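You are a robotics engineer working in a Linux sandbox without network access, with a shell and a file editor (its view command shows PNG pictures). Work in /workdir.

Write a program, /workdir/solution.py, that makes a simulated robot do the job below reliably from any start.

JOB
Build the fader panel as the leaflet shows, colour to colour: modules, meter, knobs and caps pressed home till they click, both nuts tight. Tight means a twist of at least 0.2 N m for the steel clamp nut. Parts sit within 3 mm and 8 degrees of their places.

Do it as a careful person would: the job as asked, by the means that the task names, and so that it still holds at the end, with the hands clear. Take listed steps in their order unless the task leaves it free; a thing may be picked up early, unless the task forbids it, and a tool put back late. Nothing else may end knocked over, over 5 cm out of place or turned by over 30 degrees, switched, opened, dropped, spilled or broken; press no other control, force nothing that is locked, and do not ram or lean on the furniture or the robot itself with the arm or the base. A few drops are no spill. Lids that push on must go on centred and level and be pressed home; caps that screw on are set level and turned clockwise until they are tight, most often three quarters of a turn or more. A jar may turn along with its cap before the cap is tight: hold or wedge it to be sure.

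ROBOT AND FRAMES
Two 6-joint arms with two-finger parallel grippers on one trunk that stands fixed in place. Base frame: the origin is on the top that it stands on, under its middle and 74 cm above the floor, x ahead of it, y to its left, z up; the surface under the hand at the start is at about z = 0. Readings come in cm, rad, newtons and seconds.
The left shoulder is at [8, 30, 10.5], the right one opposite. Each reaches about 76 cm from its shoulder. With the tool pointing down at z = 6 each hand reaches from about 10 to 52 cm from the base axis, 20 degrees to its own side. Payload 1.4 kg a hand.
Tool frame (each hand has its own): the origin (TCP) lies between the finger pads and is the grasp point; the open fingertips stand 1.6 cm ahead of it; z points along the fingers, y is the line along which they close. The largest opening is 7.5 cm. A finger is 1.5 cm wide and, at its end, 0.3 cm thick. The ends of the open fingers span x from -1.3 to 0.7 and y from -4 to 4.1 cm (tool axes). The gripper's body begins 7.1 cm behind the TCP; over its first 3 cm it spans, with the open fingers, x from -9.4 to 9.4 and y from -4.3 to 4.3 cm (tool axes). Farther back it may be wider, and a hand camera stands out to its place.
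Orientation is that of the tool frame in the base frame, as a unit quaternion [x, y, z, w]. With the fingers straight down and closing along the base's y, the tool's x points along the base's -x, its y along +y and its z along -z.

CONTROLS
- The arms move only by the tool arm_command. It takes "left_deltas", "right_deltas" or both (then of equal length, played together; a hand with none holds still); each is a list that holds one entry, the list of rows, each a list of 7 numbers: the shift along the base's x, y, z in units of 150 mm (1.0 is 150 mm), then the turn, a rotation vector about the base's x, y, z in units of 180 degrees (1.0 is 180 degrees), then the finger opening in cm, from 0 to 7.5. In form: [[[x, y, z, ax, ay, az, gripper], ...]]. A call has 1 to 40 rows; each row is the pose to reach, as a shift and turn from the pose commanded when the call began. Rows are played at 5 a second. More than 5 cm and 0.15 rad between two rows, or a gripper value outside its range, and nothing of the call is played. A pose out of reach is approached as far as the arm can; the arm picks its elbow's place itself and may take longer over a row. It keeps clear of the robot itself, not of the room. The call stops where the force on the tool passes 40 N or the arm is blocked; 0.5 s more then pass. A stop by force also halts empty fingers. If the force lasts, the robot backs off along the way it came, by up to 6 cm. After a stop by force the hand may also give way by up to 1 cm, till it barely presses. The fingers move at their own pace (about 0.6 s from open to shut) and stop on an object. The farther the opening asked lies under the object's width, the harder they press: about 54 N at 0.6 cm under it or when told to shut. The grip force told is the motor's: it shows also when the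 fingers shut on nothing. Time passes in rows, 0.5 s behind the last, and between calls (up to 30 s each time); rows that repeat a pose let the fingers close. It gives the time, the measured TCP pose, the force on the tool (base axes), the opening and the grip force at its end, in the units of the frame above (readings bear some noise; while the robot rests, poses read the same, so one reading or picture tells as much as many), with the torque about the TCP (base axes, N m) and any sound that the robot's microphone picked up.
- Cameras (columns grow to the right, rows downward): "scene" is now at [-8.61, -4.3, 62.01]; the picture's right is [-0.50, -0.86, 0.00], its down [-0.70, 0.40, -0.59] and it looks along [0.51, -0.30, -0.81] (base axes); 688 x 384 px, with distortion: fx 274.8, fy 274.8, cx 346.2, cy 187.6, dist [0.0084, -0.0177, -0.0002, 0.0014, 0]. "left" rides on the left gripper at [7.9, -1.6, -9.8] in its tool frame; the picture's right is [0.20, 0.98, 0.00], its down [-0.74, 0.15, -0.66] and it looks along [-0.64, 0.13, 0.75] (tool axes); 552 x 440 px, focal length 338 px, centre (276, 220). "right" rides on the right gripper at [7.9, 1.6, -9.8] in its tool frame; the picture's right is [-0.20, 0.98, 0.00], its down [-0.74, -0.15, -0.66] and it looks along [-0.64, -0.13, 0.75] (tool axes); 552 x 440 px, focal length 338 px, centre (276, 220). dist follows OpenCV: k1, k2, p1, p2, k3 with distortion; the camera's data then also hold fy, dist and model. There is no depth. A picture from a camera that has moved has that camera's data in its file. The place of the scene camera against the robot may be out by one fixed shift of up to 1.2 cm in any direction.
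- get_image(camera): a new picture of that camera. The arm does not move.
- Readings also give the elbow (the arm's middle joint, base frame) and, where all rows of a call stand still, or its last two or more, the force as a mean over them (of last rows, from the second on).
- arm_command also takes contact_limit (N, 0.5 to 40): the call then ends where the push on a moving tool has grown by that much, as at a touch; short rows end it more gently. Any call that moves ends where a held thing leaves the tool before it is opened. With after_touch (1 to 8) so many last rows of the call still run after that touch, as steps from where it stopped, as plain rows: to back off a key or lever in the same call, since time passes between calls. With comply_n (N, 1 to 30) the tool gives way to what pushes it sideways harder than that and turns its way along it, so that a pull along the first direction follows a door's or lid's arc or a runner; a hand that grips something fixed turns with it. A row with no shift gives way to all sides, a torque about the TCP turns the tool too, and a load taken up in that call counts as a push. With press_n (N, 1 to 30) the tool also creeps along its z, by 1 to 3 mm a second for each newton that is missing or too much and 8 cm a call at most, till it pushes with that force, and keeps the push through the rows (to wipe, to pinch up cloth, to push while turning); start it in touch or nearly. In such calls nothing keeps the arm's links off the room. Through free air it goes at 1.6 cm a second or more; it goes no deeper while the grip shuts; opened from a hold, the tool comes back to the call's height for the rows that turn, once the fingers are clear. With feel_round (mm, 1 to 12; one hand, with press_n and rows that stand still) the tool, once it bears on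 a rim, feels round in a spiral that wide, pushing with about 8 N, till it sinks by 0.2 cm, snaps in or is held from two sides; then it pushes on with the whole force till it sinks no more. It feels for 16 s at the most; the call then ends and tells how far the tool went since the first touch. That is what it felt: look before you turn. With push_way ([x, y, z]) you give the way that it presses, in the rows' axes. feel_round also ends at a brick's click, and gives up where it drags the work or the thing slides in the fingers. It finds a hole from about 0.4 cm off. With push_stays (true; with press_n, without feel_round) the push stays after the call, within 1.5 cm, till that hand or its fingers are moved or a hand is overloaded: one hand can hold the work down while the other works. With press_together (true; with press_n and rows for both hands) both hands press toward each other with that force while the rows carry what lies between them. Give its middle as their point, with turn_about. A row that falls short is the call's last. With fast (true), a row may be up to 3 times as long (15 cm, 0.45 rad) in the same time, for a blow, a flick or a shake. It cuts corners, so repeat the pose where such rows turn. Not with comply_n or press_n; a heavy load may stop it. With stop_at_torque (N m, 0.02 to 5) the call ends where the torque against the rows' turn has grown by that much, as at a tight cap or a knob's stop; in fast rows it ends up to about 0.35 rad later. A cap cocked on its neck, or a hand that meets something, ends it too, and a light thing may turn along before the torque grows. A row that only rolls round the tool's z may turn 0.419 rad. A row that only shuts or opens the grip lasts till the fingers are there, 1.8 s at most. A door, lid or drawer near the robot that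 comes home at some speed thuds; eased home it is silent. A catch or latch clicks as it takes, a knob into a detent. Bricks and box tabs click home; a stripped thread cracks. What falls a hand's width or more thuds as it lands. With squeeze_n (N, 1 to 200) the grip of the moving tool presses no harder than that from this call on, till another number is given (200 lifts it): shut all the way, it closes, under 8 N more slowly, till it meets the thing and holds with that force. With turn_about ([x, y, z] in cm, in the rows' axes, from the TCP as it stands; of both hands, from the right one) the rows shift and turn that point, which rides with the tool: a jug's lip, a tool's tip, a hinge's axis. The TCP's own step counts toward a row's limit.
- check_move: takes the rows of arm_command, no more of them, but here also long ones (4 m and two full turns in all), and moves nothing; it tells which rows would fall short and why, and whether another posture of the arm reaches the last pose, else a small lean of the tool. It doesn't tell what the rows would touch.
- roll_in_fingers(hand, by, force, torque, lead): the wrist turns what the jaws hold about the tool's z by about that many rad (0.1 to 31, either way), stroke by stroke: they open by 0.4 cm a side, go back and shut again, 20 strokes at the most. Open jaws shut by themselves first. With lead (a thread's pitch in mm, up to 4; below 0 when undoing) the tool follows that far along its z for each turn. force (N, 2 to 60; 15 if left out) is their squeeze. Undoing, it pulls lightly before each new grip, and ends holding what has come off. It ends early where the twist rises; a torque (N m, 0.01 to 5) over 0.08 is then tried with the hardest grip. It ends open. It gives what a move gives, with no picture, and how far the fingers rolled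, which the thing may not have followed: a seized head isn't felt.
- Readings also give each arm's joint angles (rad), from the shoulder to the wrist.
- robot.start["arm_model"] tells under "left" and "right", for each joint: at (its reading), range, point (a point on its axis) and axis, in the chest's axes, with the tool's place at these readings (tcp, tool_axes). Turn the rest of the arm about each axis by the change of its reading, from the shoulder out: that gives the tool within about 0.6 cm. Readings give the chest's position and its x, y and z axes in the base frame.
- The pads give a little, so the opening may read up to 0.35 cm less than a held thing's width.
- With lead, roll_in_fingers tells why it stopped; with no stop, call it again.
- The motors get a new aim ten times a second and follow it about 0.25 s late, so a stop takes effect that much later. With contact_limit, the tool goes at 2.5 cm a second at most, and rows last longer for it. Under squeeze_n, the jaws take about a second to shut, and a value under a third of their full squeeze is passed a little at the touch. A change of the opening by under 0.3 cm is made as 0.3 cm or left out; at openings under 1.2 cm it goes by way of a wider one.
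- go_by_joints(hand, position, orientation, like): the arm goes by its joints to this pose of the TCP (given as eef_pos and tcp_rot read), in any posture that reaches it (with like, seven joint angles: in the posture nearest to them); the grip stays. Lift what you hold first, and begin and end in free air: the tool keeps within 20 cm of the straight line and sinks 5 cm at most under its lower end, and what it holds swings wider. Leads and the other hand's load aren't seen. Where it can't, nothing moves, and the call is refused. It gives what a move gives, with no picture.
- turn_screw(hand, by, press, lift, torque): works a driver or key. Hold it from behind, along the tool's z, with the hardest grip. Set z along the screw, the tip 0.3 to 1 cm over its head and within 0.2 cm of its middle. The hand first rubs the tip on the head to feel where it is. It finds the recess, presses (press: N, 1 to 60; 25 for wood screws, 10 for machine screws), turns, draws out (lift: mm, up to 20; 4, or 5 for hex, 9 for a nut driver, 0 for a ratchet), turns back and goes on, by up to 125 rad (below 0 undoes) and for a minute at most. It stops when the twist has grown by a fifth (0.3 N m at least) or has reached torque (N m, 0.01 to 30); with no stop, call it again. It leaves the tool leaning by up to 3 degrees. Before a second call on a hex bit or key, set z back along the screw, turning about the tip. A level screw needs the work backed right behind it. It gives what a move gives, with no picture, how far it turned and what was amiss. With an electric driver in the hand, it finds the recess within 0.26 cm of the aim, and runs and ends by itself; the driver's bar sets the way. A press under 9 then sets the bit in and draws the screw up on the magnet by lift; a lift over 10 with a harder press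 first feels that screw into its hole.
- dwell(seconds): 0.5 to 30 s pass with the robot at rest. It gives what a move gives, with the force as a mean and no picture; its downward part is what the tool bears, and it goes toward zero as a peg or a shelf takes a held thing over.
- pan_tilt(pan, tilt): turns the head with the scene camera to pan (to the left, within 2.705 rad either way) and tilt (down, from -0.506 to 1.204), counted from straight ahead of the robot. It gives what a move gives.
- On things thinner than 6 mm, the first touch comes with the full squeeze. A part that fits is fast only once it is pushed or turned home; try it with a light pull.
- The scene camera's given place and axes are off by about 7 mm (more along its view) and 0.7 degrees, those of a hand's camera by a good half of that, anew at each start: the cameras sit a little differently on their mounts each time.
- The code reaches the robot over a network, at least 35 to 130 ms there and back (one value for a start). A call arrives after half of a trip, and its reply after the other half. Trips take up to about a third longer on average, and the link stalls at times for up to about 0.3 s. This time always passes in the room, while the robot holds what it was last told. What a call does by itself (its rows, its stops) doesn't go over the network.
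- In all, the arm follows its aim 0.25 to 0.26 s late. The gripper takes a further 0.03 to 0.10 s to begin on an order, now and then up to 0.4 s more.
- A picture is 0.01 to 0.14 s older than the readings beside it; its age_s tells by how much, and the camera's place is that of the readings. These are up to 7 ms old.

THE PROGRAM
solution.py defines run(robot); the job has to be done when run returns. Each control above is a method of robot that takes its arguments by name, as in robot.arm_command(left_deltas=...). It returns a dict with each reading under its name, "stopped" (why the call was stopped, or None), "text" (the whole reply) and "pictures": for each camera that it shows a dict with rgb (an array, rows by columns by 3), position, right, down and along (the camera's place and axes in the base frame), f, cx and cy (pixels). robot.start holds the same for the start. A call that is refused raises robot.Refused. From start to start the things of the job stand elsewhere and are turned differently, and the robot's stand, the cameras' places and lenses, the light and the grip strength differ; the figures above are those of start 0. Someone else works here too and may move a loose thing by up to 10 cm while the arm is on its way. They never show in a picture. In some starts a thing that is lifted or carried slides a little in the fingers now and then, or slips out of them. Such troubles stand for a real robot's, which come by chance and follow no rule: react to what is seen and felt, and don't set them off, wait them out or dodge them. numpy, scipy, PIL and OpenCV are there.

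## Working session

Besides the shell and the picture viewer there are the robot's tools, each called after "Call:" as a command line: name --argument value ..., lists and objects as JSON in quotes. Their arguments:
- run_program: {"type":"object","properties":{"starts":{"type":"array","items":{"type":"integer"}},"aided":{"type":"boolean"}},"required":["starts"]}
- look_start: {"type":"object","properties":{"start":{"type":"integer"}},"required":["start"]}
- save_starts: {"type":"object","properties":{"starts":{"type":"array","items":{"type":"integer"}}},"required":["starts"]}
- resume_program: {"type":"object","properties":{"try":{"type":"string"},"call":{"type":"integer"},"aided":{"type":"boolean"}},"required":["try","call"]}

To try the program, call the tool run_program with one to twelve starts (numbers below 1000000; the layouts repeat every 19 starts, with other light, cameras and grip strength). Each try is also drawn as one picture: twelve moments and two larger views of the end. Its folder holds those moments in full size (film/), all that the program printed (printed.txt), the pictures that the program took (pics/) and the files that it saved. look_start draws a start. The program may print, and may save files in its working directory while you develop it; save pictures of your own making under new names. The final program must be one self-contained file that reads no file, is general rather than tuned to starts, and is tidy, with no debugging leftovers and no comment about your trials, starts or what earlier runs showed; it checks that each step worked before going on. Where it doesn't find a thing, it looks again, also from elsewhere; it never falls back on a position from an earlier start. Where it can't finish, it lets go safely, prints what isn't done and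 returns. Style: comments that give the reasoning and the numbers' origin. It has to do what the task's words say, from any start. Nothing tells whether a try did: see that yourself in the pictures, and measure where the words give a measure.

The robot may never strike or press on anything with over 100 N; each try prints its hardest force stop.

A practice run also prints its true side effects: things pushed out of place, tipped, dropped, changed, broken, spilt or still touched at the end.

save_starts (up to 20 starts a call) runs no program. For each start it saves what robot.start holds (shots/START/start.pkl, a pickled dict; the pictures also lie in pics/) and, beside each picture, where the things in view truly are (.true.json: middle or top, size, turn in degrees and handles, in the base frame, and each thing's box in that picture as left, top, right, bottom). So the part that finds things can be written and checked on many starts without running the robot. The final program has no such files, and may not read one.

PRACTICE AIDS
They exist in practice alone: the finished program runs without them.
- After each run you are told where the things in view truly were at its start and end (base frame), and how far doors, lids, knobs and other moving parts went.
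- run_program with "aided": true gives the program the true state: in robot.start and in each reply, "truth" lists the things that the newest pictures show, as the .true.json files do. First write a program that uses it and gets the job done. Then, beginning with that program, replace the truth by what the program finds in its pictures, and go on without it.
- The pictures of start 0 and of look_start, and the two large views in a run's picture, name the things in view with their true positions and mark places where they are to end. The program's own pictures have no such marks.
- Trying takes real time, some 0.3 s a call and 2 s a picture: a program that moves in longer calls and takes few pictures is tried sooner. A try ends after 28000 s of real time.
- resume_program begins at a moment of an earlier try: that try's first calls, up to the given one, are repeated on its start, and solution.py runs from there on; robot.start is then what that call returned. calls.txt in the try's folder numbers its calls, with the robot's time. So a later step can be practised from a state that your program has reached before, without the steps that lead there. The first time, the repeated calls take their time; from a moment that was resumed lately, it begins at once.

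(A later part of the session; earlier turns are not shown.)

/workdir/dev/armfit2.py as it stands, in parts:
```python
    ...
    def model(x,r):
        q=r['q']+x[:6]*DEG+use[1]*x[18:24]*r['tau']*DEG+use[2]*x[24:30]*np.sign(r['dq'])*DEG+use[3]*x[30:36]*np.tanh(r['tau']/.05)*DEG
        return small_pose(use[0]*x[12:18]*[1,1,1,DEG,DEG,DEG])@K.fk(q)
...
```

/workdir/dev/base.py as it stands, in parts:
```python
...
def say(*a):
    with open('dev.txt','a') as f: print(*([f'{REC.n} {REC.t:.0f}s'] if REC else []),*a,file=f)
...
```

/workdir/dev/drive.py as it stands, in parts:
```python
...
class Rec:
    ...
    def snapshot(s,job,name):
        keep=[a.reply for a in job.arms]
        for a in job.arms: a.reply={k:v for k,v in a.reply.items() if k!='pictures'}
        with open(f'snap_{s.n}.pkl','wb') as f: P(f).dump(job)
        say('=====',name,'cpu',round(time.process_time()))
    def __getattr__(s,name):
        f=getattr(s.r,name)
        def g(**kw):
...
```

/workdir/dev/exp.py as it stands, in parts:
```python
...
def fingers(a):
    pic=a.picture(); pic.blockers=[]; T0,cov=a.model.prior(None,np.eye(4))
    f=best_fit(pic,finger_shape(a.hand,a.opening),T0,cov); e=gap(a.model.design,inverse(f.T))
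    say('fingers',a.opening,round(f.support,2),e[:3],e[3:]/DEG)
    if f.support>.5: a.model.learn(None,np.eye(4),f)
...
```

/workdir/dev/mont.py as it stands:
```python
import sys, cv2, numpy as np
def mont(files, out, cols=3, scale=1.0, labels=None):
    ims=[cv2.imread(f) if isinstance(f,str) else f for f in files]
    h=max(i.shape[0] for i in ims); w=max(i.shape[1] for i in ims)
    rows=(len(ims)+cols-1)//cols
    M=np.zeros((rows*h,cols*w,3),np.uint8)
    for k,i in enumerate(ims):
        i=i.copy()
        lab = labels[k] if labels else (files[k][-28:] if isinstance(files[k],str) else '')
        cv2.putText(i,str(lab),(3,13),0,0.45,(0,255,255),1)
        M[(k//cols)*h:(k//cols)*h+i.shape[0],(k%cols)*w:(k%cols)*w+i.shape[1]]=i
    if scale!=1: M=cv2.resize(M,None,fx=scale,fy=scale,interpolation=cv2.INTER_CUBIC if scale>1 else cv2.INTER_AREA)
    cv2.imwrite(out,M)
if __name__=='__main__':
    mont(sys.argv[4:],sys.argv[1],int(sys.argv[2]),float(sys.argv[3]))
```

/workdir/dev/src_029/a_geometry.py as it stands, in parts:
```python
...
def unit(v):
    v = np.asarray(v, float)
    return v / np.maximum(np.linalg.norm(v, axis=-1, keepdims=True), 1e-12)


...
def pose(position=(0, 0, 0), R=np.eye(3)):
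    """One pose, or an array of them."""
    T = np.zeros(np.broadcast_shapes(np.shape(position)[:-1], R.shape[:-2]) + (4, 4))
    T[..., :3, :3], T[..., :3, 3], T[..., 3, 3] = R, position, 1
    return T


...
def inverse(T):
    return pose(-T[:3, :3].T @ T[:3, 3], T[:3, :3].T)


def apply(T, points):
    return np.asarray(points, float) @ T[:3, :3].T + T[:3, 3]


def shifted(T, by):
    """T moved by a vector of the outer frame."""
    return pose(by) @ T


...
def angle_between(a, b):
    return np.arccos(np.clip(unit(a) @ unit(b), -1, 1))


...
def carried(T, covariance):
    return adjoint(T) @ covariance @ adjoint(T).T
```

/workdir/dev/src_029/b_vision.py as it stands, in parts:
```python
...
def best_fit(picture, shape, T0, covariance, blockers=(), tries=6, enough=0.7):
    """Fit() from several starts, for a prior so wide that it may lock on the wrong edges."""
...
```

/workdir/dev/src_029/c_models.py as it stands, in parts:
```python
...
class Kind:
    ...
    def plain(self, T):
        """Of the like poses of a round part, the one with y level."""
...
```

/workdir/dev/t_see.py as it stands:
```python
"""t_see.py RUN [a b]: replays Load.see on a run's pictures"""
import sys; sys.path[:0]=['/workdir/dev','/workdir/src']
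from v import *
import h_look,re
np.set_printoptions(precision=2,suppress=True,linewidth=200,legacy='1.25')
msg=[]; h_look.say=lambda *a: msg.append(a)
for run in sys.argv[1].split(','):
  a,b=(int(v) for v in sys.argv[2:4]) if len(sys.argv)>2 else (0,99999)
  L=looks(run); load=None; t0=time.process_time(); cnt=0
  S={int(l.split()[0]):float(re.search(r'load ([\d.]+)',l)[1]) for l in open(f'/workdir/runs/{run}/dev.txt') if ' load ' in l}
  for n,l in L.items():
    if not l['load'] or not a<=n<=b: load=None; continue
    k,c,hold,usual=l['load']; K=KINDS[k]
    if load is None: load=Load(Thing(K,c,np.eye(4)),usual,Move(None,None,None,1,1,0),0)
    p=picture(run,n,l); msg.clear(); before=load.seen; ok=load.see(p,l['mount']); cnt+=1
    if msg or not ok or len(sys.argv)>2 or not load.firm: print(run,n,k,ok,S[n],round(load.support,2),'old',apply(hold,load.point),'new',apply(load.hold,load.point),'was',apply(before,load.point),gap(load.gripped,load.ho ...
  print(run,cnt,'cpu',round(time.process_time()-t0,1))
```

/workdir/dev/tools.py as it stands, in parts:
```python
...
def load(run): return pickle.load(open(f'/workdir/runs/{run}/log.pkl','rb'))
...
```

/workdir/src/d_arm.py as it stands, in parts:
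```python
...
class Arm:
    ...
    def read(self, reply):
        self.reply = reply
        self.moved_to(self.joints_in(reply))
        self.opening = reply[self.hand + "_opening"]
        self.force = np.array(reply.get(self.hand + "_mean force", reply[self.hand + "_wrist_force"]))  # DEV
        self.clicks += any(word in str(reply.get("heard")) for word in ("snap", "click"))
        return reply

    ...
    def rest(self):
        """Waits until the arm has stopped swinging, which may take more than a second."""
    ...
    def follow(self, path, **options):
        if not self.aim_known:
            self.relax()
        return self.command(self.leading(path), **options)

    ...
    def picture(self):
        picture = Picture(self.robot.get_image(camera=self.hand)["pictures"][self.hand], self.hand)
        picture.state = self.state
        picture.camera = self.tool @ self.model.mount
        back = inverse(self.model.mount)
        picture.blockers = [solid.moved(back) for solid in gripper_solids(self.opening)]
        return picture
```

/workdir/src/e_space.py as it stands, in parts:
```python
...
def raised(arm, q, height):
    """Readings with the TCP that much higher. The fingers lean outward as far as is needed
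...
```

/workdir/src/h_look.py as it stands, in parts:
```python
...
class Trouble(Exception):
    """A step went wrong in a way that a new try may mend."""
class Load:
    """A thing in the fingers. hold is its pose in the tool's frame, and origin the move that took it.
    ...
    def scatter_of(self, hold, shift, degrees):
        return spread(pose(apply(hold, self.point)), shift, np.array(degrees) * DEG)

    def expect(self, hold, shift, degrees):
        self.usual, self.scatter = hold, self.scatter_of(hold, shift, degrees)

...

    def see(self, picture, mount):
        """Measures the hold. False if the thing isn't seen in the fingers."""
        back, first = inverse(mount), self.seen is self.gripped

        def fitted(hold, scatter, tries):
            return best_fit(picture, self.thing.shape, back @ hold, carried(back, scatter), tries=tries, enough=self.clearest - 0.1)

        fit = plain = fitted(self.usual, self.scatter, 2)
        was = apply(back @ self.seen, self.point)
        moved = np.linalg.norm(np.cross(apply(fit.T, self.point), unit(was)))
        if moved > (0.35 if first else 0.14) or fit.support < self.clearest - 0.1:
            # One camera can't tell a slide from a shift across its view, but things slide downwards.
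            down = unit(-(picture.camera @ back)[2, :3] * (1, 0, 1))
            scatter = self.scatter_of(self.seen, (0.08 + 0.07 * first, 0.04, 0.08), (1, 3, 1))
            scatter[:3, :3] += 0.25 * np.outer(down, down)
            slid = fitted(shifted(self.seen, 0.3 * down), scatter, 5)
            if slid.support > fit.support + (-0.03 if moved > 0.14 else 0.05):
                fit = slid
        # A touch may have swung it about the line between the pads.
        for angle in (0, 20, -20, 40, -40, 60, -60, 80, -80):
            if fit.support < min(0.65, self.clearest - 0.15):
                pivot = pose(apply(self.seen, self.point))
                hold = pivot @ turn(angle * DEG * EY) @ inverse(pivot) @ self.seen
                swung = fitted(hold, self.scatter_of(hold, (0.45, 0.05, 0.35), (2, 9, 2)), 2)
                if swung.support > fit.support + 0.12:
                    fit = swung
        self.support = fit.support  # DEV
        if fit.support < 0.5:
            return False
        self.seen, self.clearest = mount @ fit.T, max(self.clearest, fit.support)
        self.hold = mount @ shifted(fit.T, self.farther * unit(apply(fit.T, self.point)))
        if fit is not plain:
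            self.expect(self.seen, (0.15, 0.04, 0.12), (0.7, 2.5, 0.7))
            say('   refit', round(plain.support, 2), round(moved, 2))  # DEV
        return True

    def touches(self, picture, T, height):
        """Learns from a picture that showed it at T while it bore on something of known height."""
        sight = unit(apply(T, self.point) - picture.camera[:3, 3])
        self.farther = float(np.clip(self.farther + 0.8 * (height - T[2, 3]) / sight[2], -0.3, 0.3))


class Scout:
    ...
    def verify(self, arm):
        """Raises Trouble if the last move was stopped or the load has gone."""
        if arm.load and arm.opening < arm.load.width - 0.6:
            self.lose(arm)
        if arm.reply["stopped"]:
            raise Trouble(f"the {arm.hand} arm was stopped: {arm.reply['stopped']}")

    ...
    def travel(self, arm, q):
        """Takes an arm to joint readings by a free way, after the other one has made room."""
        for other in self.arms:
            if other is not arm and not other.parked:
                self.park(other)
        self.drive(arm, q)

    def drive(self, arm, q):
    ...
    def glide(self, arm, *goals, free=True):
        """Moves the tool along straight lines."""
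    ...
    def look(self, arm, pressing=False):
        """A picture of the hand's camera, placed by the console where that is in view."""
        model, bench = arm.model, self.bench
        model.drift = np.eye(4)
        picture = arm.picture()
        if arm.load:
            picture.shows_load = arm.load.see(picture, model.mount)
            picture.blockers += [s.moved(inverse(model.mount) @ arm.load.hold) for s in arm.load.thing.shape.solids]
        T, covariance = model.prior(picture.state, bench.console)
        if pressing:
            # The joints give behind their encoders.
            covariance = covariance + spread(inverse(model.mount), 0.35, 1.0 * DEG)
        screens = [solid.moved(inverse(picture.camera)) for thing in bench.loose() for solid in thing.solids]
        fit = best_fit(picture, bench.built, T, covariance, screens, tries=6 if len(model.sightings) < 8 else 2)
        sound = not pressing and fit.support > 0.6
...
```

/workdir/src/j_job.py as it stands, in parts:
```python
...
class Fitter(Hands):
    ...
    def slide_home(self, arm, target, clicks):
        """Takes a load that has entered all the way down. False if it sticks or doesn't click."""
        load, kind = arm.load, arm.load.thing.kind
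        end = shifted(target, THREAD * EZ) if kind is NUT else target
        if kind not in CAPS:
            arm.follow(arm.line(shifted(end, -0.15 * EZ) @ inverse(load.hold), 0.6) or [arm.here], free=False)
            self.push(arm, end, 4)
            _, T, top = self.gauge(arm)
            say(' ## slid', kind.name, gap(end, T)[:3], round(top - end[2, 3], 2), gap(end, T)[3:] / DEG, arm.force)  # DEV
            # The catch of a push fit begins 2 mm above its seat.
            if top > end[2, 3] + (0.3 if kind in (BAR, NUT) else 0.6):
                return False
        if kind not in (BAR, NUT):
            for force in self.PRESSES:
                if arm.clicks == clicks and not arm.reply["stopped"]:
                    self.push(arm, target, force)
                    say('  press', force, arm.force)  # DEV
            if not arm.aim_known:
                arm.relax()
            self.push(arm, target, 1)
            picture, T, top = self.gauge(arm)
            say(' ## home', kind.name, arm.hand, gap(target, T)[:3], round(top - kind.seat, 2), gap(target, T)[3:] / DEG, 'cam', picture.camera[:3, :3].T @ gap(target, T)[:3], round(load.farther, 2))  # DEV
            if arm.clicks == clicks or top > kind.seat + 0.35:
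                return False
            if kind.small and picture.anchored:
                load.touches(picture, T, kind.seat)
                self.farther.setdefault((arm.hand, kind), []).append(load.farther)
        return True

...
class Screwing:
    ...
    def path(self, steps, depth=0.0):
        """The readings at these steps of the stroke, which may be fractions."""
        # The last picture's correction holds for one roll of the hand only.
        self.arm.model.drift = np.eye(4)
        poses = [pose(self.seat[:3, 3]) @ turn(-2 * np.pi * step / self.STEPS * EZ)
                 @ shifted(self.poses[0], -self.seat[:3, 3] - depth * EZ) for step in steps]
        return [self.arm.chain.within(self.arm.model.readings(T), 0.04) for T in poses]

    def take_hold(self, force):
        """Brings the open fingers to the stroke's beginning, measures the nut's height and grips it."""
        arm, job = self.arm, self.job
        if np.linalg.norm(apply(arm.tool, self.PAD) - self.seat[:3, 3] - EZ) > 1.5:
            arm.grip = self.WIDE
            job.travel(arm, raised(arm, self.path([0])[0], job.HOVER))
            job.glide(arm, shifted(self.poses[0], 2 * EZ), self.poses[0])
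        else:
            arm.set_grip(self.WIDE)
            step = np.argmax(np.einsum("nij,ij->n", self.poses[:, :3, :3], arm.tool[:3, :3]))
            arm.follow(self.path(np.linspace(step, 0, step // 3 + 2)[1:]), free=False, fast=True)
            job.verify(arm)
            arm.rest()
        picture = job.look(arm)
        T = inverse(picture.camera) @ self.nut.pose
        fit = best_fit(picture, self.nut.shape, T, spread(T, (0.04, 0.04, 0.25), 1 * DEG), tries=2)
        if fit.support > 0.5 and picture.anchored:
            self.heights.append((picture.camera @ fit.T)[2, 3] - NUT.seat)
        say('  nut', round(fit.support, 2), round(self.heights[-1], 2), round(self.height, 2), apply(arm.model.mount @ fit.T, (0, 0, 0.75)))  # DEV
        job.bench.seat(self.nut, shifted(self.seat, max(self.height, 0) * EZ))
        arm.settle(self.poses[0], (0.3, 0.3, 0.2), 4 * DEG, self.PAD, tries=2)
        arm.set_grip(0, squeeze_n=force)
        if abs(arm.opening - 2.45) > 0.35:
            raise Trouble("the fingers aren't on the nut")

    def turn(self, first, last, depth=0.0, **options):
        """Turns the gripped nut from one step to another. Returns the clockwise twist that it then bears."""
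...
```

```bash
cd /workdir; python3 dev/t_see.py 029_start0 740 755 | cut -c1-200; python3 dev/t_see.py 029_start0 895 925 | cut -c1-200; python3 dev/t_see.py 029_start7 245 275 | cut -c1-200;  python3 dev/t_see.py 029_start8 1150 1175 | cut -c1-200; python3 dev/v.py 029_start0 746,749,911 70 4 3 o
```

```text
029_start0 747 knob True 0.92 0.92 old [-0.03  0.    1.22] new [-0.03  0.    1.22] was [-0.05  0.    1.24] [ 0.08  0.47 -0.1 ] firm True []
029_start0 749 knob True 0.71 0.71 old [0.49 0.07 0.47] new [0.53 0.04 0.31] was [-0.03  0.    1.22] [ 1.34 -3.82  0.61] firm True [('   refit', 0.54, 0.02)]
029_start0 751 knob True 0.65 0.63 old [0.51 0.09 0.4 ] new [0.56 0.06 0.3 ] was [0.53 0.04 0.31] [ 1.46 -2.25  0.43] firm True []
029_start0 3 cpu 0.5
029_start0 895 knob True 0.93 0.93 old [0.05 0.03 0.86] new [0.1  0.04 0.8 ] was [0.1  0.   0.86] [-0.18 -3.32 -0.01] firm True []
029_start0 899 knob True 0.94 0.94 old [0.03 0.02 0.88] new [0.08 0.03 0.82] was [0.1  0.04 0.8 ] [-0.04 -3.37 -0.  ] firm True []
029_start0 911 knob True 0.7 0.85 old [0.13 0.   1.08] new [-0.04  0.04  1.39] was [-0.01  0.    1.03] [-0.01  1.27 -0.02] firm True [('   refit', 0.7, 0.15)]
029_start0 913 knob True 0.88 0.72 old [ 0.17 -0.    1.04] new [-0.01  0.04  1.36] was [-0.04  0.04  1.39] [ 0.04  0.93 -0.02] firm True []
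029_start0 925 knob True 0.93 0.93 old [0.1  0.03 1.  ] new [0.13 0.03 0.97] was [0.06 0.   0.94] [ 0.15 -0.22  0.01] firm True []
029_start0 5 cpu 0.2
029_start7 249 clamp bar True 0.93 0.93 old [0.06 0.   1.44] new [0.05 0.   1.45] was [0.07 0.   1.41] [ 0.07 -0.08 -0.14] firm True []
029_start7 251 clamp bar True 0.95 0.95 old [ 0.1  -0.    1.44] new [ 0.1  -0.    1.44] was [0.05 0.   1.45] [ 0.14 -0.19 -0.14] firm True []
029_start7 256 clamp bar True 0.93 0.93 old [ 0.11 -0.    1.44] new [0.11 0.   1.45] was [ 0.1  -0.    1.44] [ 0.14 -0.24 -0.14] firm True []
029_start7 258 clamp bar True 0.93 0.93 old [0.09 0.   1.45] new [0.09 0.01 1.45] was [0.11 0.   1.45] [ 0.16 -0.2  -0.13] firm True []
029_start7 260 clamp bar True 0.79 0.79 old [0.01 0.01 1.41] new [0.01 0.02 1.41] was [0.09 0.01 1.45] [ 0.04 -0.14 -0.04] firm True []
029_start7 263 clamp bar True 0.64 0.64 old [0.21 0.01 1.44] new [ 0.05 -0.01  1.53] was [0.01 0.02 1.41] [ 0.25 -0.46 -0.21] firm True [('   refit', 0.64, 0.18)]
029_start7 6 cpu 0.5
029_start8 1155 knob True 0.75 0.75 old [-0.01 -0.01  1.07] new [-0.02 -0.01  1.08] was [0.01 0.   0.92] [-0.06  0.22 -0.  ] firm True []
029_start8 1157 knob True 0.68 0.88 old [ 0.02 -0.02  1.02] new [-0.14  0.    1.26] was [-0.02 -0.01  1.08] [0.13 0.96 0.  ] firm True [('   refit', 0.68, 0.01)]
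029_start8 1162 knob True 0.72 0.86 old [ 0.02 -0.01  1.02] new [-0.18  0.02  1.32] was [-0.14  0.    1.26] [0.22 0.96 0.01] firm True []
029_start8 1166 knob True 0.77 0.88 old [-0.01 -0.01  1.06] new [-0.18  0.02  1.31] was [-0.18  0.02  1.32] [0.25 0.89 0.01] firm True []
029_start8 1171 knob True 0.72 0.85 old [-0.   -0.01  1.05] new [-0.18  0.02  1.32] was [-0.18  0.02  1.31] [0.27 0.92 0.01] firm True []
029_start8 1173 knob True 0.67 0.89 old [ 0.02 -0.01  1.01] new [-0.18  0.02  1.32] was [-0.18  0.02  1.32] [0.29 0.41 0.02] firm True []
029_start8 6 cpu 0.2Traceback (most recent call last):
  File "/workdir/dev/v.py", line 27, in <module>
    l=L.get(n); p=picture(run,n,l); im=p.rgb[...,::-1]; im=np.clip((im/max(120,np.percentile(im,99)))**.7*255,0,255).astype(np.uint8)
                  ~~~~~~~^^^^^^^^^
  File "/workdir/dev/v.py", line 19, in picture
    f=files(run)[n]; d=json.load(open(f[:-4]+'.json')); d['rgb']=cv2.imread(f)[...,::-1]
      ~~~~~~~~~~^^^
KeyError: 746
```

```bash
cd /workdir; python3 dev/v.py 029_start0 747,749,751,911,913 70 3.5 3 o; cp view/a.png view/b.png; python3 dev/v.py 029_start7 258,260,263 0 1 3 o;  awk '$1>=1150 && $1<=1190' runs/029_start8/dev.txt | grep -v look | cut -c1-150
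```

```text
1151 1203s  plan green knob [46.85 28.79  2.  ] 0 0.1 True ('left', True, 0.9, 6, 3.2)
1152 1204s  at pick [-0.05  0.05 -0.05] [0.4 0.2 1. ]
1153 1205s  gripped 1.5 1.6
1157 1212s   aim 7.1 1.17 [-0.36 -0.23] [1.09 0.97 0.04]
1162 1215s   aim 1.2 0.73 [ 0.07 -0.01] [ 1.68 -0.52 -0.72]
1166 1217s   aim 1.3 0.7 [-0.02  0.08] [ 1.5  -0.65 -2.18]
1171 1221s   aim 0.5 0.82 [-0.03 -0.01] [ 1.4  -0.42 -1.79]
1173 1222s  ## dip knob [-0.01  0.06 -0.51] -0.51 [ 2.55 -0.23 -1.9 ] [-1.8  1.1  0.9] -0.01
1174 1223s    ! arm_command None ['heard: snap']
1174 1223s   press 13 [ 1.4 -4.  15.4]
1176 1224s  ## home knob left [ 0.05  0.09 -0.19] -0.19 [ 0.53 -0.53 -0.95] cam [-0.02 -0.03  0.21] -0.01
1180 1227s  confirm green knob 0.92 52 [-0.01 -0.03  0.09] [ 0.51 -0.1   0.03]
1180 1227s ===== red knob cpu 86
1182 1227s  plan red knob [ 15.95 -43.61   0.86] 90 0.29 True ('right', False, 20.4, 0, 3.2)
1188 1235s  plan red knob [ 15.93 -43.77   0.88] 90 0.28 True ('right', False, 20.3, 6, 3.2)
```

View /workdir/view/b.png

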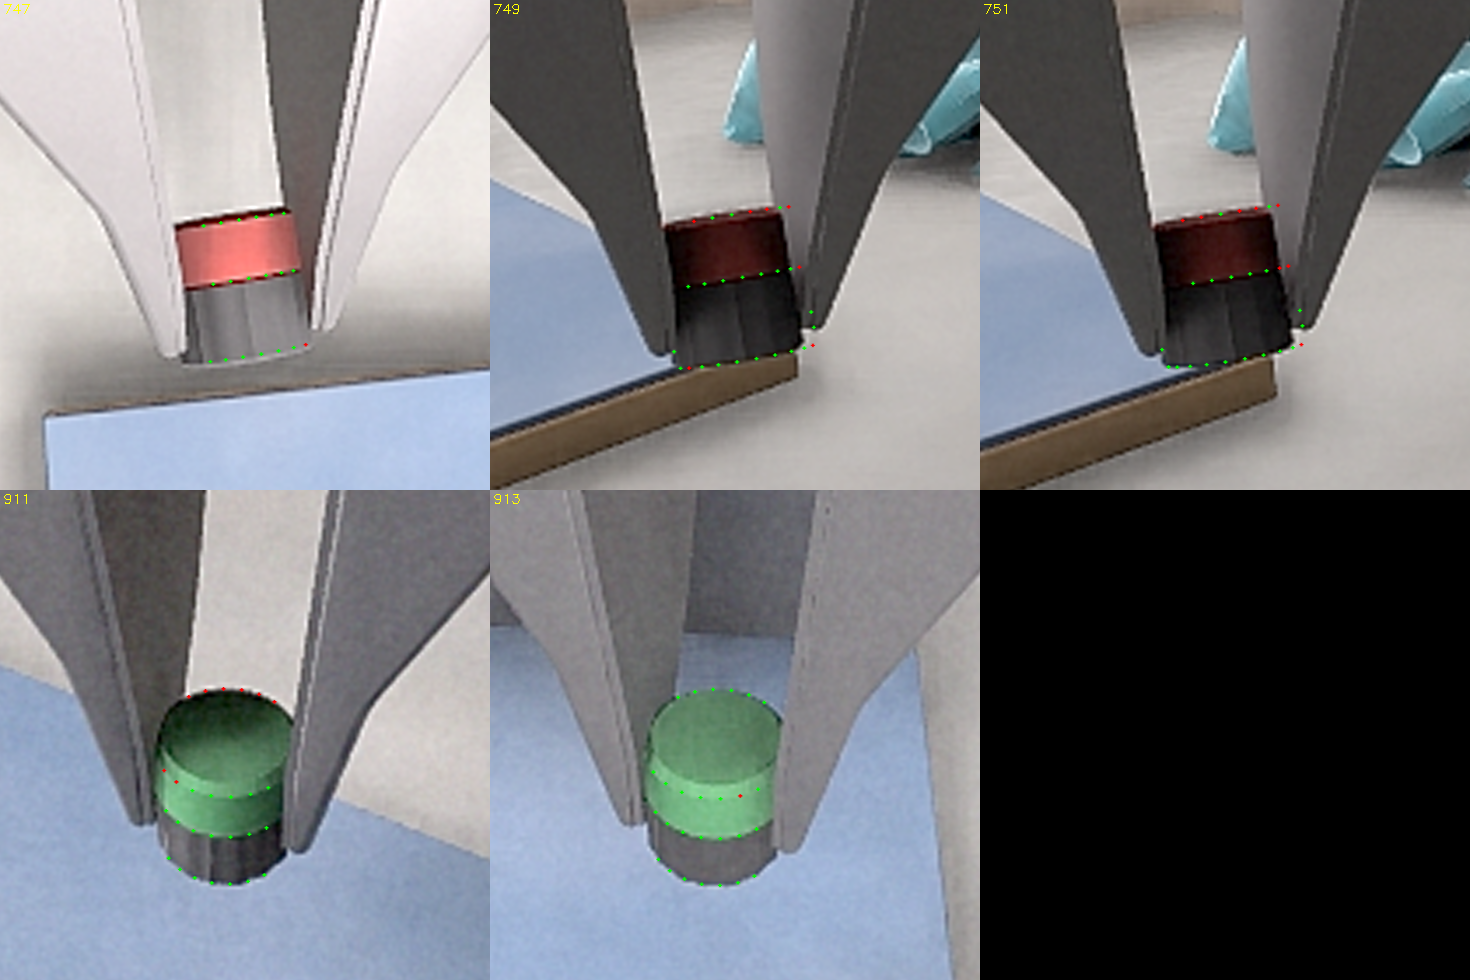

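View /workdir/view/a.png

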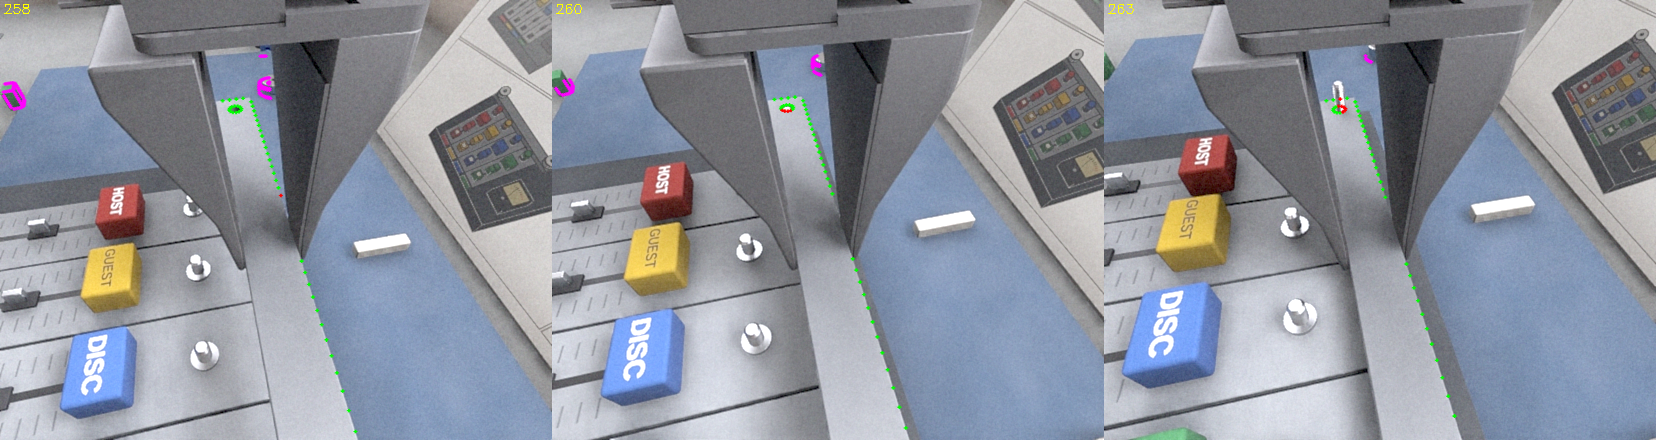

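```bash
cd /workdir; python3 - <<'E'
def between(f,a,b,new):
    s=open(f).read(); i=s.index(a); j=s.index(b,i); open(f,'w').write(s[:i]+new+s[j:])
f='src/h_look.py'
between(f,"    def see(self, picture, mount):","    def touches(",'''    def see(self, picture, mount):
        """Measures the hold. False if the thing isn't seen in the fingers."""
        back, first = inverse(mount), self.seen is self.gripped
        sight = unit(apply(back @ self.seen, self.point))

        def fitted(hold, scatter, tries):
            return best_fit(picture, self.thing.shape, back @ hold, carried(back, scatter), (), tries, self.clearest - 0.1)

        def moved(fit):
            # Only a shift across the view counts: a thing's apparent size changes with the light.
            return np.linalg.norm(np.cross(apply(fit.T, self.point), sight)) > (0.35 if first else 0.14)

        fit = plain = fitted(self.usual, self.scatter, 2)
        if moved(fit) or fit.support < self.clearest - 0.1:
            # One camera can't tell a slide from a shift across its view, but things slide downwards.
            down = unit(-(picture.camera @ back)[2, :3] * (1, 0, 1))
            scatter = self.scatter_of(self.seen, (0.08 + 0.07 * first, 0.04, 0.08), (1, 3, 1))
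            scatter[:3, :3] += 0.25 * np.outer(down, down)
            slid = fitted(shifted(self.seen, 0.3 * down), scatter, 5)
            if moved(slid) and slid.support > fit.support + (-0.05 if moved(fit) else 0.1):
                fit = slid
        # A touch may have swung it about the line between the pads.
        pivot, least = pose(apply(self.seen, self.point)), (10 if self.thing.kind.small else 2) * DEG
        for angle in (0, 20, -20, 40, -40, 60, -60, 80, -80):
            if fit.support < self.clearest - 0.17:
                hold = pivot @ turn(angle * DEG * EY) @ inverse(pivot) @ self.seen
                swung = fitted(hold, self.scatter_of(hold, (0.4, 0.05, 0.3), (2, 9, 2)), 2)
                if swung.support > fit.support + 0.13 and angle_between(swung.T[:3, 2], plain.T[:3, 2]) > least:
                    fit = swung
        self.support = fit.support  # DEV
        if fit.support < (0.5 if moved(fit) else 0.4):
            return False
        self.seen, self.clearest = mount @ fit.T, max(self.clearest, fit.support)
        self.hold = mount @ shifted(fit.T, self.farther * sight)
        if fit is not plain:
            self.expect(self.seen, (0.15, 0.04, 0.12), (0.7, 2.5, 0.7))
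            say('   refit', round(plain.support, 2))  # DEV
        return True

''')
E
python3 dev/t_see.py 029_start0,029_start4,029_start7,029_start8,029_start3,029_start5,029_start1,029_start2 | grep -v '\[\]$' | cut -c1-230
```

```text
029_start0 266 clamp bar True 0.76 0.95 old [0.01 0.02 1.31] new [ 0.16 -0.    1.38] was [0.02 0.02 1.31] [  0.17 -10.32  -2.25] firm True [('   refit', 0.77)]
029_start0 1108 keycap True 0.94 0.94 old [0.06 0.03 1.81] new [0.02 0.02 1.88] was [-0.    0.    1.29] [-0.33  0.55  0.13] firm False [('   refit', 0.94)]
029_start0 158 cpu 7.8
029_start4 120 module True 0.63 0.81 old [ 0.14 -0.    1.06] new [ 0.16 -0.    1.08] was [ 0.16 -0.    1.09] [-0.51  0.59 -0.11] firm True [('   refit', 0.64)]
029_start4 522 nut True 0.82 0.8 old [ 0.42 -0.03  1.42] new [0.24 0.   1.66] was [0.2  0.01 0.94] [ 0.12 -3.42  0.01] firm False [('   refit', 0.82)]
029_start4 536 nut True 0.41 0.54 old [ 0.86 -0.02  1.42] new [0.4  0.04 1.69] was [0.2  0.01 1.73] [ 1.53 80.89 -1.14] firm False [('   refit', 0.41)]
029_start4 90 cpu 15.1
029_start7 141 module True 0.69 0.7 old [-0.02  0.01  0.93] new [-0.02  0.01  0.93] was [0.33 0.   1.07] [-0.38 -0.09  0.26] firm True [('   refit', 0.69)]
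029_start7 54 cpu 11.7
029_start8 317 clamp bar True 0.6 0.98 old [ 0.04 -0.01  1.47] new [-0.09  0.01  1.43] was [-0.09  0.01  1.44] [ 0.02 -4.76 -0.43] firm True [('   refit', 0.6)]
029_start8 540 clamp bar True 0.73 0.89 old [-0.01 -0.    1.31] new [ 0.13 -0.03  1.39] was [-0.02 -0.    1.32] [-0.07 -6.75 -2.29] firm True [('   refit', 0.73)]
029_start8 1171 knob True 0.72 0.9 old [-0.   -0.01  1.05] new [ 0.2  -0.08  0.72] was [-0.02 -0.    1.07] [ -1.   -20.77  -0.29] firm False [('   refit', 0.63)]
029_start8 1276 knob True 0.72 0.94 old [-0.09 -0.02  1.04] new [-0.25 -0.03  0.86] was [-0.13 -0.02  1.09] [ -0.22 -39.16   0.01] firm False [('   refit', 0.72)]
029_start8 199 cpu 9.1
029_start3 126 cpu 6.4
029_start5 88 cpu 8.4
029_start1 227 clamp bar True 0.7 0.96 old [-0.05  0.02  1.21] new [0.06 0.01 1.26] was [-0.12  0.01  1.22] [  0.43 -11.16  -2.02] firm True [('   refit', 0.7)]
029_start1 67 cpu 4.2
029_start2 49 cpu 5.9
```

```bash
cd /workdir; python3 - <<'E'
def sub(f,a,b,n=1):
    s=open(f).read(); assert s.count(a)==n,(f,a,s.count(a)); open(f,'w').write(s.replace(a,b))
f='src/h_look.py'
sub(f,"def see(self, picture, mount):","def see(self, picture, mount, pressing):")
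sub(f,"arm.load.see(picture, model.mount)","arm.load.see(picture, model.mount, pressing)")
sub(f,'''        # A touch may have swung it about the line between the pads.
''','''        # A touch may have swung it about the line between the pads. But while it is
        # pressed into its place, that place hides some of its edges.
''')
sub(f,"if fit.support < self.clearest - 0.17:","if fit.support < self.clearest - (0.45 if pressing else 0.3):")
sub('dev/t_see.py',"load.see(p,l['mount'])","load.see(p,l['mount'],n in PR)")
sub('dev/t_see.py',"  for n,l in L.items():","  PR={int(l.split()[0]) for l in open(f'/workdir/runs/{run}/dev.txt') if ' ## ' in l}\n  for n,l in L.items():")
E
python3 dev/t_see.py 029_start0,029_start4,029_start7,029_start8,029_start3,029_start5,029_start1,029_start2 | grep -v '\[\]$' | grep -v cpu| cut -c1-230
ls runs/029_start2/snap*; grep ===== runs/029_start2/dev.txt; grep ===== runs/029_start5/dev.txt | head -12
```

```text
029_start0 1108 keycap True 0.94 0.94 old [0.06 0.03 1.81] new [0.02 0.02 1.88] was [-0.    0.    1.29] [-0.33  0.55  0.13] firm False [('   refit', 0.94)]
029_start4 522 nut True 0.82 0.8 old [ 0.42 -0.03  1.42] new [0.24 0.   1.66] was [0.2  0.01 0.94] [ 0.12 -3.42  0.01] firm False [('   refit', 0.82)]
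029_start4 536 nut True 0.41 0.54 old [ 0.86 -0.02  1.42] new [0.4  0.04 1.69] was [0.2  0.01 1.73] [ 1.53 80.89 -1.14] firm False [('   refit', 0.41)]
029_start7 141 module True 0.69 0.7 old [-0.02  0.01  0.93] new [-0.02  0.01  0.93] was [0.33 0.   1.07] [-0.38 -0.09  0.26] firm True [('   refit', 0.69)]
029_start8 319 clamp bar True 0.6 0.98 old [ 0.04 -0.01  1.47] new [-0.02  0.01  1.43] was [ 0.04 -0.01  1.47] [-0.04 -4.97 -0.49] firm True [('   refit', 0.6)]
runs/029_start2/snap_121.pkl
runs/029_start2/snap_153.pkl
runs/029_start2/snap_195.pkl
runs/029_start2/snap_221.pkl
runs/029_start2/snap_251.pkl
runs/029_start2/snap_285.pkl
runs/029_start2/snap_65.pkl
runs/029_start2/snap_93.pkl
65 105s ===== red module cpu 15
93 133s ===== yellow module cpu 16
121 160s ===== blue module cpu 18
153 190s ===== green module cpu 19
195 226s ===== None meter cpu 21
221 249s ===== None clamp bar cpu 22
251 280s ===== None nut cpu 24
285 313s ===== screw cpu 25
71 135s ===== red module cpu 16
104 170s ===== yellow module cpu 19
133 197s ===== blue module cpu 20
164 229s ===== green module cpu 22
190 260s ===== None meter cpu 24
218 288s ===== None clamp bar cpu 25
243 312s ===== None nut cpu 26
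270 345s ===== screw cpu 27
393 525s ===== None nut cpu 30
797 1192s ===== None nut cpu 95
```

```bash
cd /workdir; python3 - <<'E'
s=open('dev/drive.py').read()
s=s.replace("""        say('=====',name,'cpu',round(time.process_time()))
""","""        say('=====',name,'cpu',round(time.process_time()))
        if name==open('/workdir/dev/stop.txt').read().strip(): raise Trouble('dev stop')
""")
open('dev/drive.py','w').write(s)
E
echo "yellow knob" > dev/stop.txt; echo "029_start2 251" > dev/resume.txt; cat solution.py
```

```text
import os; os.environ['OPENBLAS_NUM_THREADS']='1'
import sys; sys.path[:0]=['/workdir/dev','/workdir/src']
from drive import run
```

Call:
resume_program --try "029_start2" --call 251

```text
start 2: the program ran to its end; ended at 358 s after 59 calls; force stops 0; side effects: none; picture: runs/032_start2/film.png
truly, at the start (base frame, cm): module clamp bar middle [46.5, -13.5, 2.3], turned -90.0 degrees; red channel module middle [29.5, -36.5, 3.1], turned -90.0 degrees; red fader cap middle [11.5, 4.8, 0.7], turned -144.0 degrees; red square keycap middle [30.0, 23.2, 1.6], turned -96.0 degrees; yellow channel module middle [29.5, -44.5, 3.1], turned -90.0 degrees; yellow gain knob middle [40.3, 22.0, 1.9], turned -115.0 degrees; yellow fader cap middle [39.0, -49.3, 1.7], turned -99.0 degrees; yellow square keycap middle [49.3, -39.1, 1.6], turned -57.0 degrees; blue channel module middle [29.5, 11.5, 3.1], turned -90.0 degrees; blue fader cap middle [40.9, -45.8, 1.7], turned -57.0 degrees; blue square keycap middle [34.1, 33.1, 0.6], turned -16.0 degrees; green channel module middle [29.5, 3.5, 3.1], turned -90.0 degrees; green gain knob middle [47.1, 26.0, 0.9], turned -156.0 degrees; green fader cap middle [46.1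, -54.2, 1.7], turned 69.0 degrees; green square keycap middle [7.0, 6.9, 0.6], turned -108.0 degrees; needle meter middle [45.7, -30.5, 2.8], turned -90.0 degrees
truly, at the end (base frame, cm): module clamp bar middle [38.2, -13.5, 5.2], turned 90.0 degrees; red channel module middle [30.0, -7.2, 4.1], turned -90.0 degrees; red gain knob middle [16.6, -53.1, 0.8], turned 83.0 degrees; red fader cap middle [11.5, 4.8, 0.7], turned -144.0 degrees; red square keycap middle [30.0, 23.2, 1.6], turned -96.0 degrees; yellow channel module middle [30.0, -11.4, 4.1], turned -90.0 degrees; yellow gain knob middle [40.3, 22.0, 1.9], turned -115.0 degrees; yellow fader cap middle [39.0, -49.3, 1.7], turned -99.0 degrees; yellow square keycap middle [49.3, -39.1, 1.6], turned -57.0 degrees; blue channel module middle [30.0, -15.6, 4.1], turned -90.0 degrees; blue fader cap middle [40.9, -45.8, 1.7], turned -57.0 degrees; blue square keycap middle [34.1, 33.1, 0.6], turned -16.0 degrees; green channel module middle [30.0, -19.8, 4.1], turned -90.0 degrees; green gain knob middle [47.1, 26.0, 0.9], turned -156.0 degrees; green fader cap middle [46.1, -54.2, 1.7], turned 69.0 degrees; green square keycap middle [7.0, 6.9, 0.6], turned -108.0 degrees
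STOPPED beyond the left arm's reach
UNDONE ['nut', 'nut', 'red knob', 'yellow knob', 'blue knob', 'green knob', 'red fader cap', 'yellow fader cap', 'blue fader cap', 'green fader cap', 'red keycap', 'yellow keycap', 'blue keycap', 'green keycap', 'tightening the nuts']
```

```bash
cd /workdir; cut -c1-200 runs/032_start2/dev.txt | tail -70
```

```text
251 0s ===== None nut cpu 1
251 0s  plan nut [32.25 27.56  0.65] 0 0.27 True ('left', True, 0.8, 6, 4.12)
256 293s     rest [ 0.  0.  0. -7.  0.  0.]
258 294s    look left free 0.0 0
258 294s  plan nut [32.11 27.66  0.64] 0 0.36 True ('left', True, 0.7, 6, 4.12)
260 297s     rest [ 0.  0.  0. -7.  0.  0.]
263 300s  at pick [ 0.01 -0.06  0.01] [-0.9  0.9  0.3]
264 301s  gripped 2.33 2.52
266 304s     rest [ 0.  0. -1.  7.  0.  0.]
268 305s    look left free 0.0 0 load 0.73 [-0.09 -0.    1.  ] [-0.06  0.13 -0.01]
271 312s    look left 0.7 154 3.0 [0.04 0.19 0.1 ] [-0.03 -0.15  0.13] load 0.77 [-0.09 -0.    0.99] [ 0.04 -0.34  0.01]
271 312s   aim 9.5 1.81 [-0.18  0.64] [2.56 1.47 0.65]
277 316s    look left 0.72 174 2.3 [-0.11  0.02  0.07] [-0.04  0.05 -0.05] load 0.74 [-0.1   0.01  0.98] [ 0.08 -0.21  0.01]
277 316s   aim 2.5 0.42 [-0.18 -0.01] [-0.21  0.15 -0.29]
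279 317s    look left 0.73 176 0.8 [0.   0.01 0.04] [-0.04  0.    0.02] load 0.79 [-0.1   0.02  0.97] [ 0.05 -0.12 -0.  ]
279 317s   aim 0.4 0.35 [0.02 0.02] [-0.07  0.03  0.92]
281 318s    look left 0.73 183 0.7 [ 0.01  0.02 -0.13] [0.03 0.5  0.23] load 0.82 [-0.09  0.02  0.96] [ 0.02  0.09 -0.01]
281 318s  ## dip nut [ 0.   -0.   -0.76] -0.76 [0.15 1.24 1.26] [-1.   0.5  0.2] 0.0
284 320s    look left 0.7 164 1.8 [ 0.01 -0.05  0.36] [-1.19 -0.84  0.01] load 0.75 [-0.05  0.02  0.92] [0.4  0.33 0.04]
284 320s  ## slid nut [-0.02 -0.06  0.28] 0.28 [-1.32 -0.81  0.05] [ 3.8 -2.7  9.6]
288 324s     rest [ 0.  0. -4.  7.  0.  0.]
290 326s    look left 0.64 185 1.9 [-0.02 -0.08  0.1 ] [-0.17 -0.07 -0.01]
290 326s  confirm nut 0.69 76 [-0.02  0.01  0.03] [-0.26 -0.04 -0.08]
290 326s  ring left 23 12
290 326s ===== screw cpu 2
292 331s TROUBLE beyond the left arm's reach
296 337s TROUBLE beyond the left arm's reach
300 343s TROUBLE beyond the left arm's reach
304 348s TROUBLE beyond the left arm's reach
307 351s STOPPED beyond the left arm's reach Traceback (most recent call last):
  File "/workdir/dev/drive.py", line 71, in run
    try: job.work()
         ~~~~~~~~^^
  File "/workdir/src/j_job.py", line 317, in work
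    if self.install(kind, colour, self.bench.console @ flat_pose(x, y, kind.seat)):
       ~~~~~~~~~~~~^^^^^^^^^^^^^^^^^^^^^^^^^^^^^^^^^^^^^^^^^^^^^^^^^^^^^^^^^^^^^^^
  File "/workdir/src/j_job.py", line 304, in install
    self.nuts[-1].screw(Screwing.SNUG if len(self.nuts) == 2 else None)
    ~~~~~~~~~~~~~~~~~~~^^^^^^^^^^^^^^^^^^^^^^^^^^^^^^^^^^^^^^^^^^^^^^^^
  File "/workdir/src/j_job.py", line 261, in screw
    self.run_down()
    ~~~~~~~~~~~~~^^
  File "/workdir/src/j_job.py", line 235, in run_down
    self.take_hold(12)
    ~~~~~~~~~~~~~~^^^^
  File "/workdir/src/j_job.py", line 199, in take_hold
    job.glide(arm, shifted(self.poses[0], 2 * EZ), self.poses[0])
    ~~~~~~~~~^^^^^^^^^^^^^^^^^^^^^^^^^^^^^^^^^^^^^^^^^^^^^^^^^^^^
  File "/workdir/src/h_look.py", line 154, in glide
    raise Trouble(f"beyond the {arm.hand} arm's reach")
h_look.Trouble: beyond the left arm's reach

309 357s     rest [ 0.  0.  0. -2. -1. -5.]
310 358s UNDONE ['nut', 'nut', 'red knob', 'yellow knob', 'blue knob', 'green knob', 'red fader cap', 'yellow fader cap', 'blue fader cap', 'green fader cap', 'red keycap', 'yellow keycap', 'blue keyc
```

```bash
cd /workdir; python3 - <<'E'
def sub(f,a,b,n=1):
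    s=open(f).read(); assert s.count(a)==n,(f,a,s.count(a)); open(f,'w').write(s.replace(a,b))
f='src/j_job.py'
sub(f,'''            job.travel(arm, raised(arm, self.path([0])[0], job.HOVER))
            job.glide(arm, shifted(self.poses[0], 2 * EZ), self.poses[0])
''','''            q = self.path([0])[0]
            job.travel(arm, raised(arm, q, job.HOVER))
            arm.follow([raised(arm, q, height) for height in (2.4, 1.8, 1.2, 0.6)] + [q])
            job.verify(arm)
''')
sub(f,"if top > end[2, 3] + (0.3 if kind in (BAR, NUT) else 0.6):","if top > end[2, 3] + {BAR: 0.3, NUT: 0.45}.get(kind, 0.6):")
E
```

```text
(no output)
```

Call:
resume_program --try "029_start2" --call 251

```text
start 2: the program ran to its end; ended at 893 s after 440 calls; force stops 0; side effects: none; picture: runs/033_start2/film.png
truly, at the start (base frame, cm): module clamp bar middle [46.5, -13.5, 2.3], turned -90.0 degrees; red channel module middle [29.5, -36.5, 3.1], turned -90.0 degrees; red fader cap middle [11.5, 4.8, 0.7], turned -144.0 degrees; red square keycap middle [30.0, 23.2, 1.6], turned -96.0 degrees; yellow channel module middle [29.5, -44.5, 3.1], turned -90.0 degrees; yellow gain knob middle [40.3, 22.0, 1.9], turned -115.0 degrees; yellow fader cap middle [39.0, -49.3, 1.7], turned -99.0 degrees; yellow square keycap middle [49.3, -39.1, 1.6], turned -57.0 degrees; blue channel module middle [29.5, 11.5, 3.1], turned -90.0 degrees; blue fader cap middle [40.9, -45.8, 1.7], turned -57.0 degrees; blue square keycap middle [34.1, 33.1, 0.6], turned -16.0 degrees; green channel module middle [29.5, 3.5, 3.1], turned -90.0 degrees; green gain knob middle [47.1, 26.0, 0.9], turned -156.0 degrees; green fader cap middle [46.1, -54.2, 1.7], turned 69.0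 degrees; green square keycap middle [7.0, 6.9, 0.6], turned -108.0 degrees; needle meter middle [45.7, -30.5, 2.8], turned -90.0 degrees
truly, at the end (base frame, cm): module clamp bar middle [38.4, -13.4, 5.2], turned 90.0 degrees; red channel module middle [30.0, -7.2, 4.1], turned -90.0 degrees; red gain knob middle [35.3, -7.2, 5.8], turned -168.0 degrees; red fader cap middle [11.5, 4.8, 0.7], turned -144.0 degrees; red square keycap middle [30.0, 23.2, 1.6], turned -96.0 degrees; yellow channel module middle [30.0, -11.4, 4.1], turned -90.0 degrees; yellow gain knob middle [40.3, 22.0, 1.9], turned -115.0 degrees; yellow fader cap middle [39.0, -49.3, 1.7], turned -99.0 degrees; yellow square keycap middle [49.3, -39.1, 1.6], turned -57.0 degrees; blue channel module middle [30.0, -15.6, 4.1], turned -90.0 degrees; blue fader cap middle [40.9, -45.8, 1.7], turned -57.0 degrees; blue square keycap middle [34.1, 33.1, 0.6], turned -16.0 degrees; green channel module middle [30.0, -19.8, 4.1], turned -90.0 degrees; green gain knob middle [47.1, 26.0, 0.9], turned -156.0 degrees; green fader cap middle [46.1, -54.2, 1.7], turned 69.0 degrees; green square keycap middle [7.0, 6.9, 0.6], turned -108.0 degrees
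STOPPED dev stop
UNDONE ['yellow knob', 'blue knob', 'green knob', 'red fader cap', 'yellow fader cap', 'blue fader cap', 'green fader cap', 'red keycap', 'yellow keycap', 'blue keycap', 'green keycap']
```

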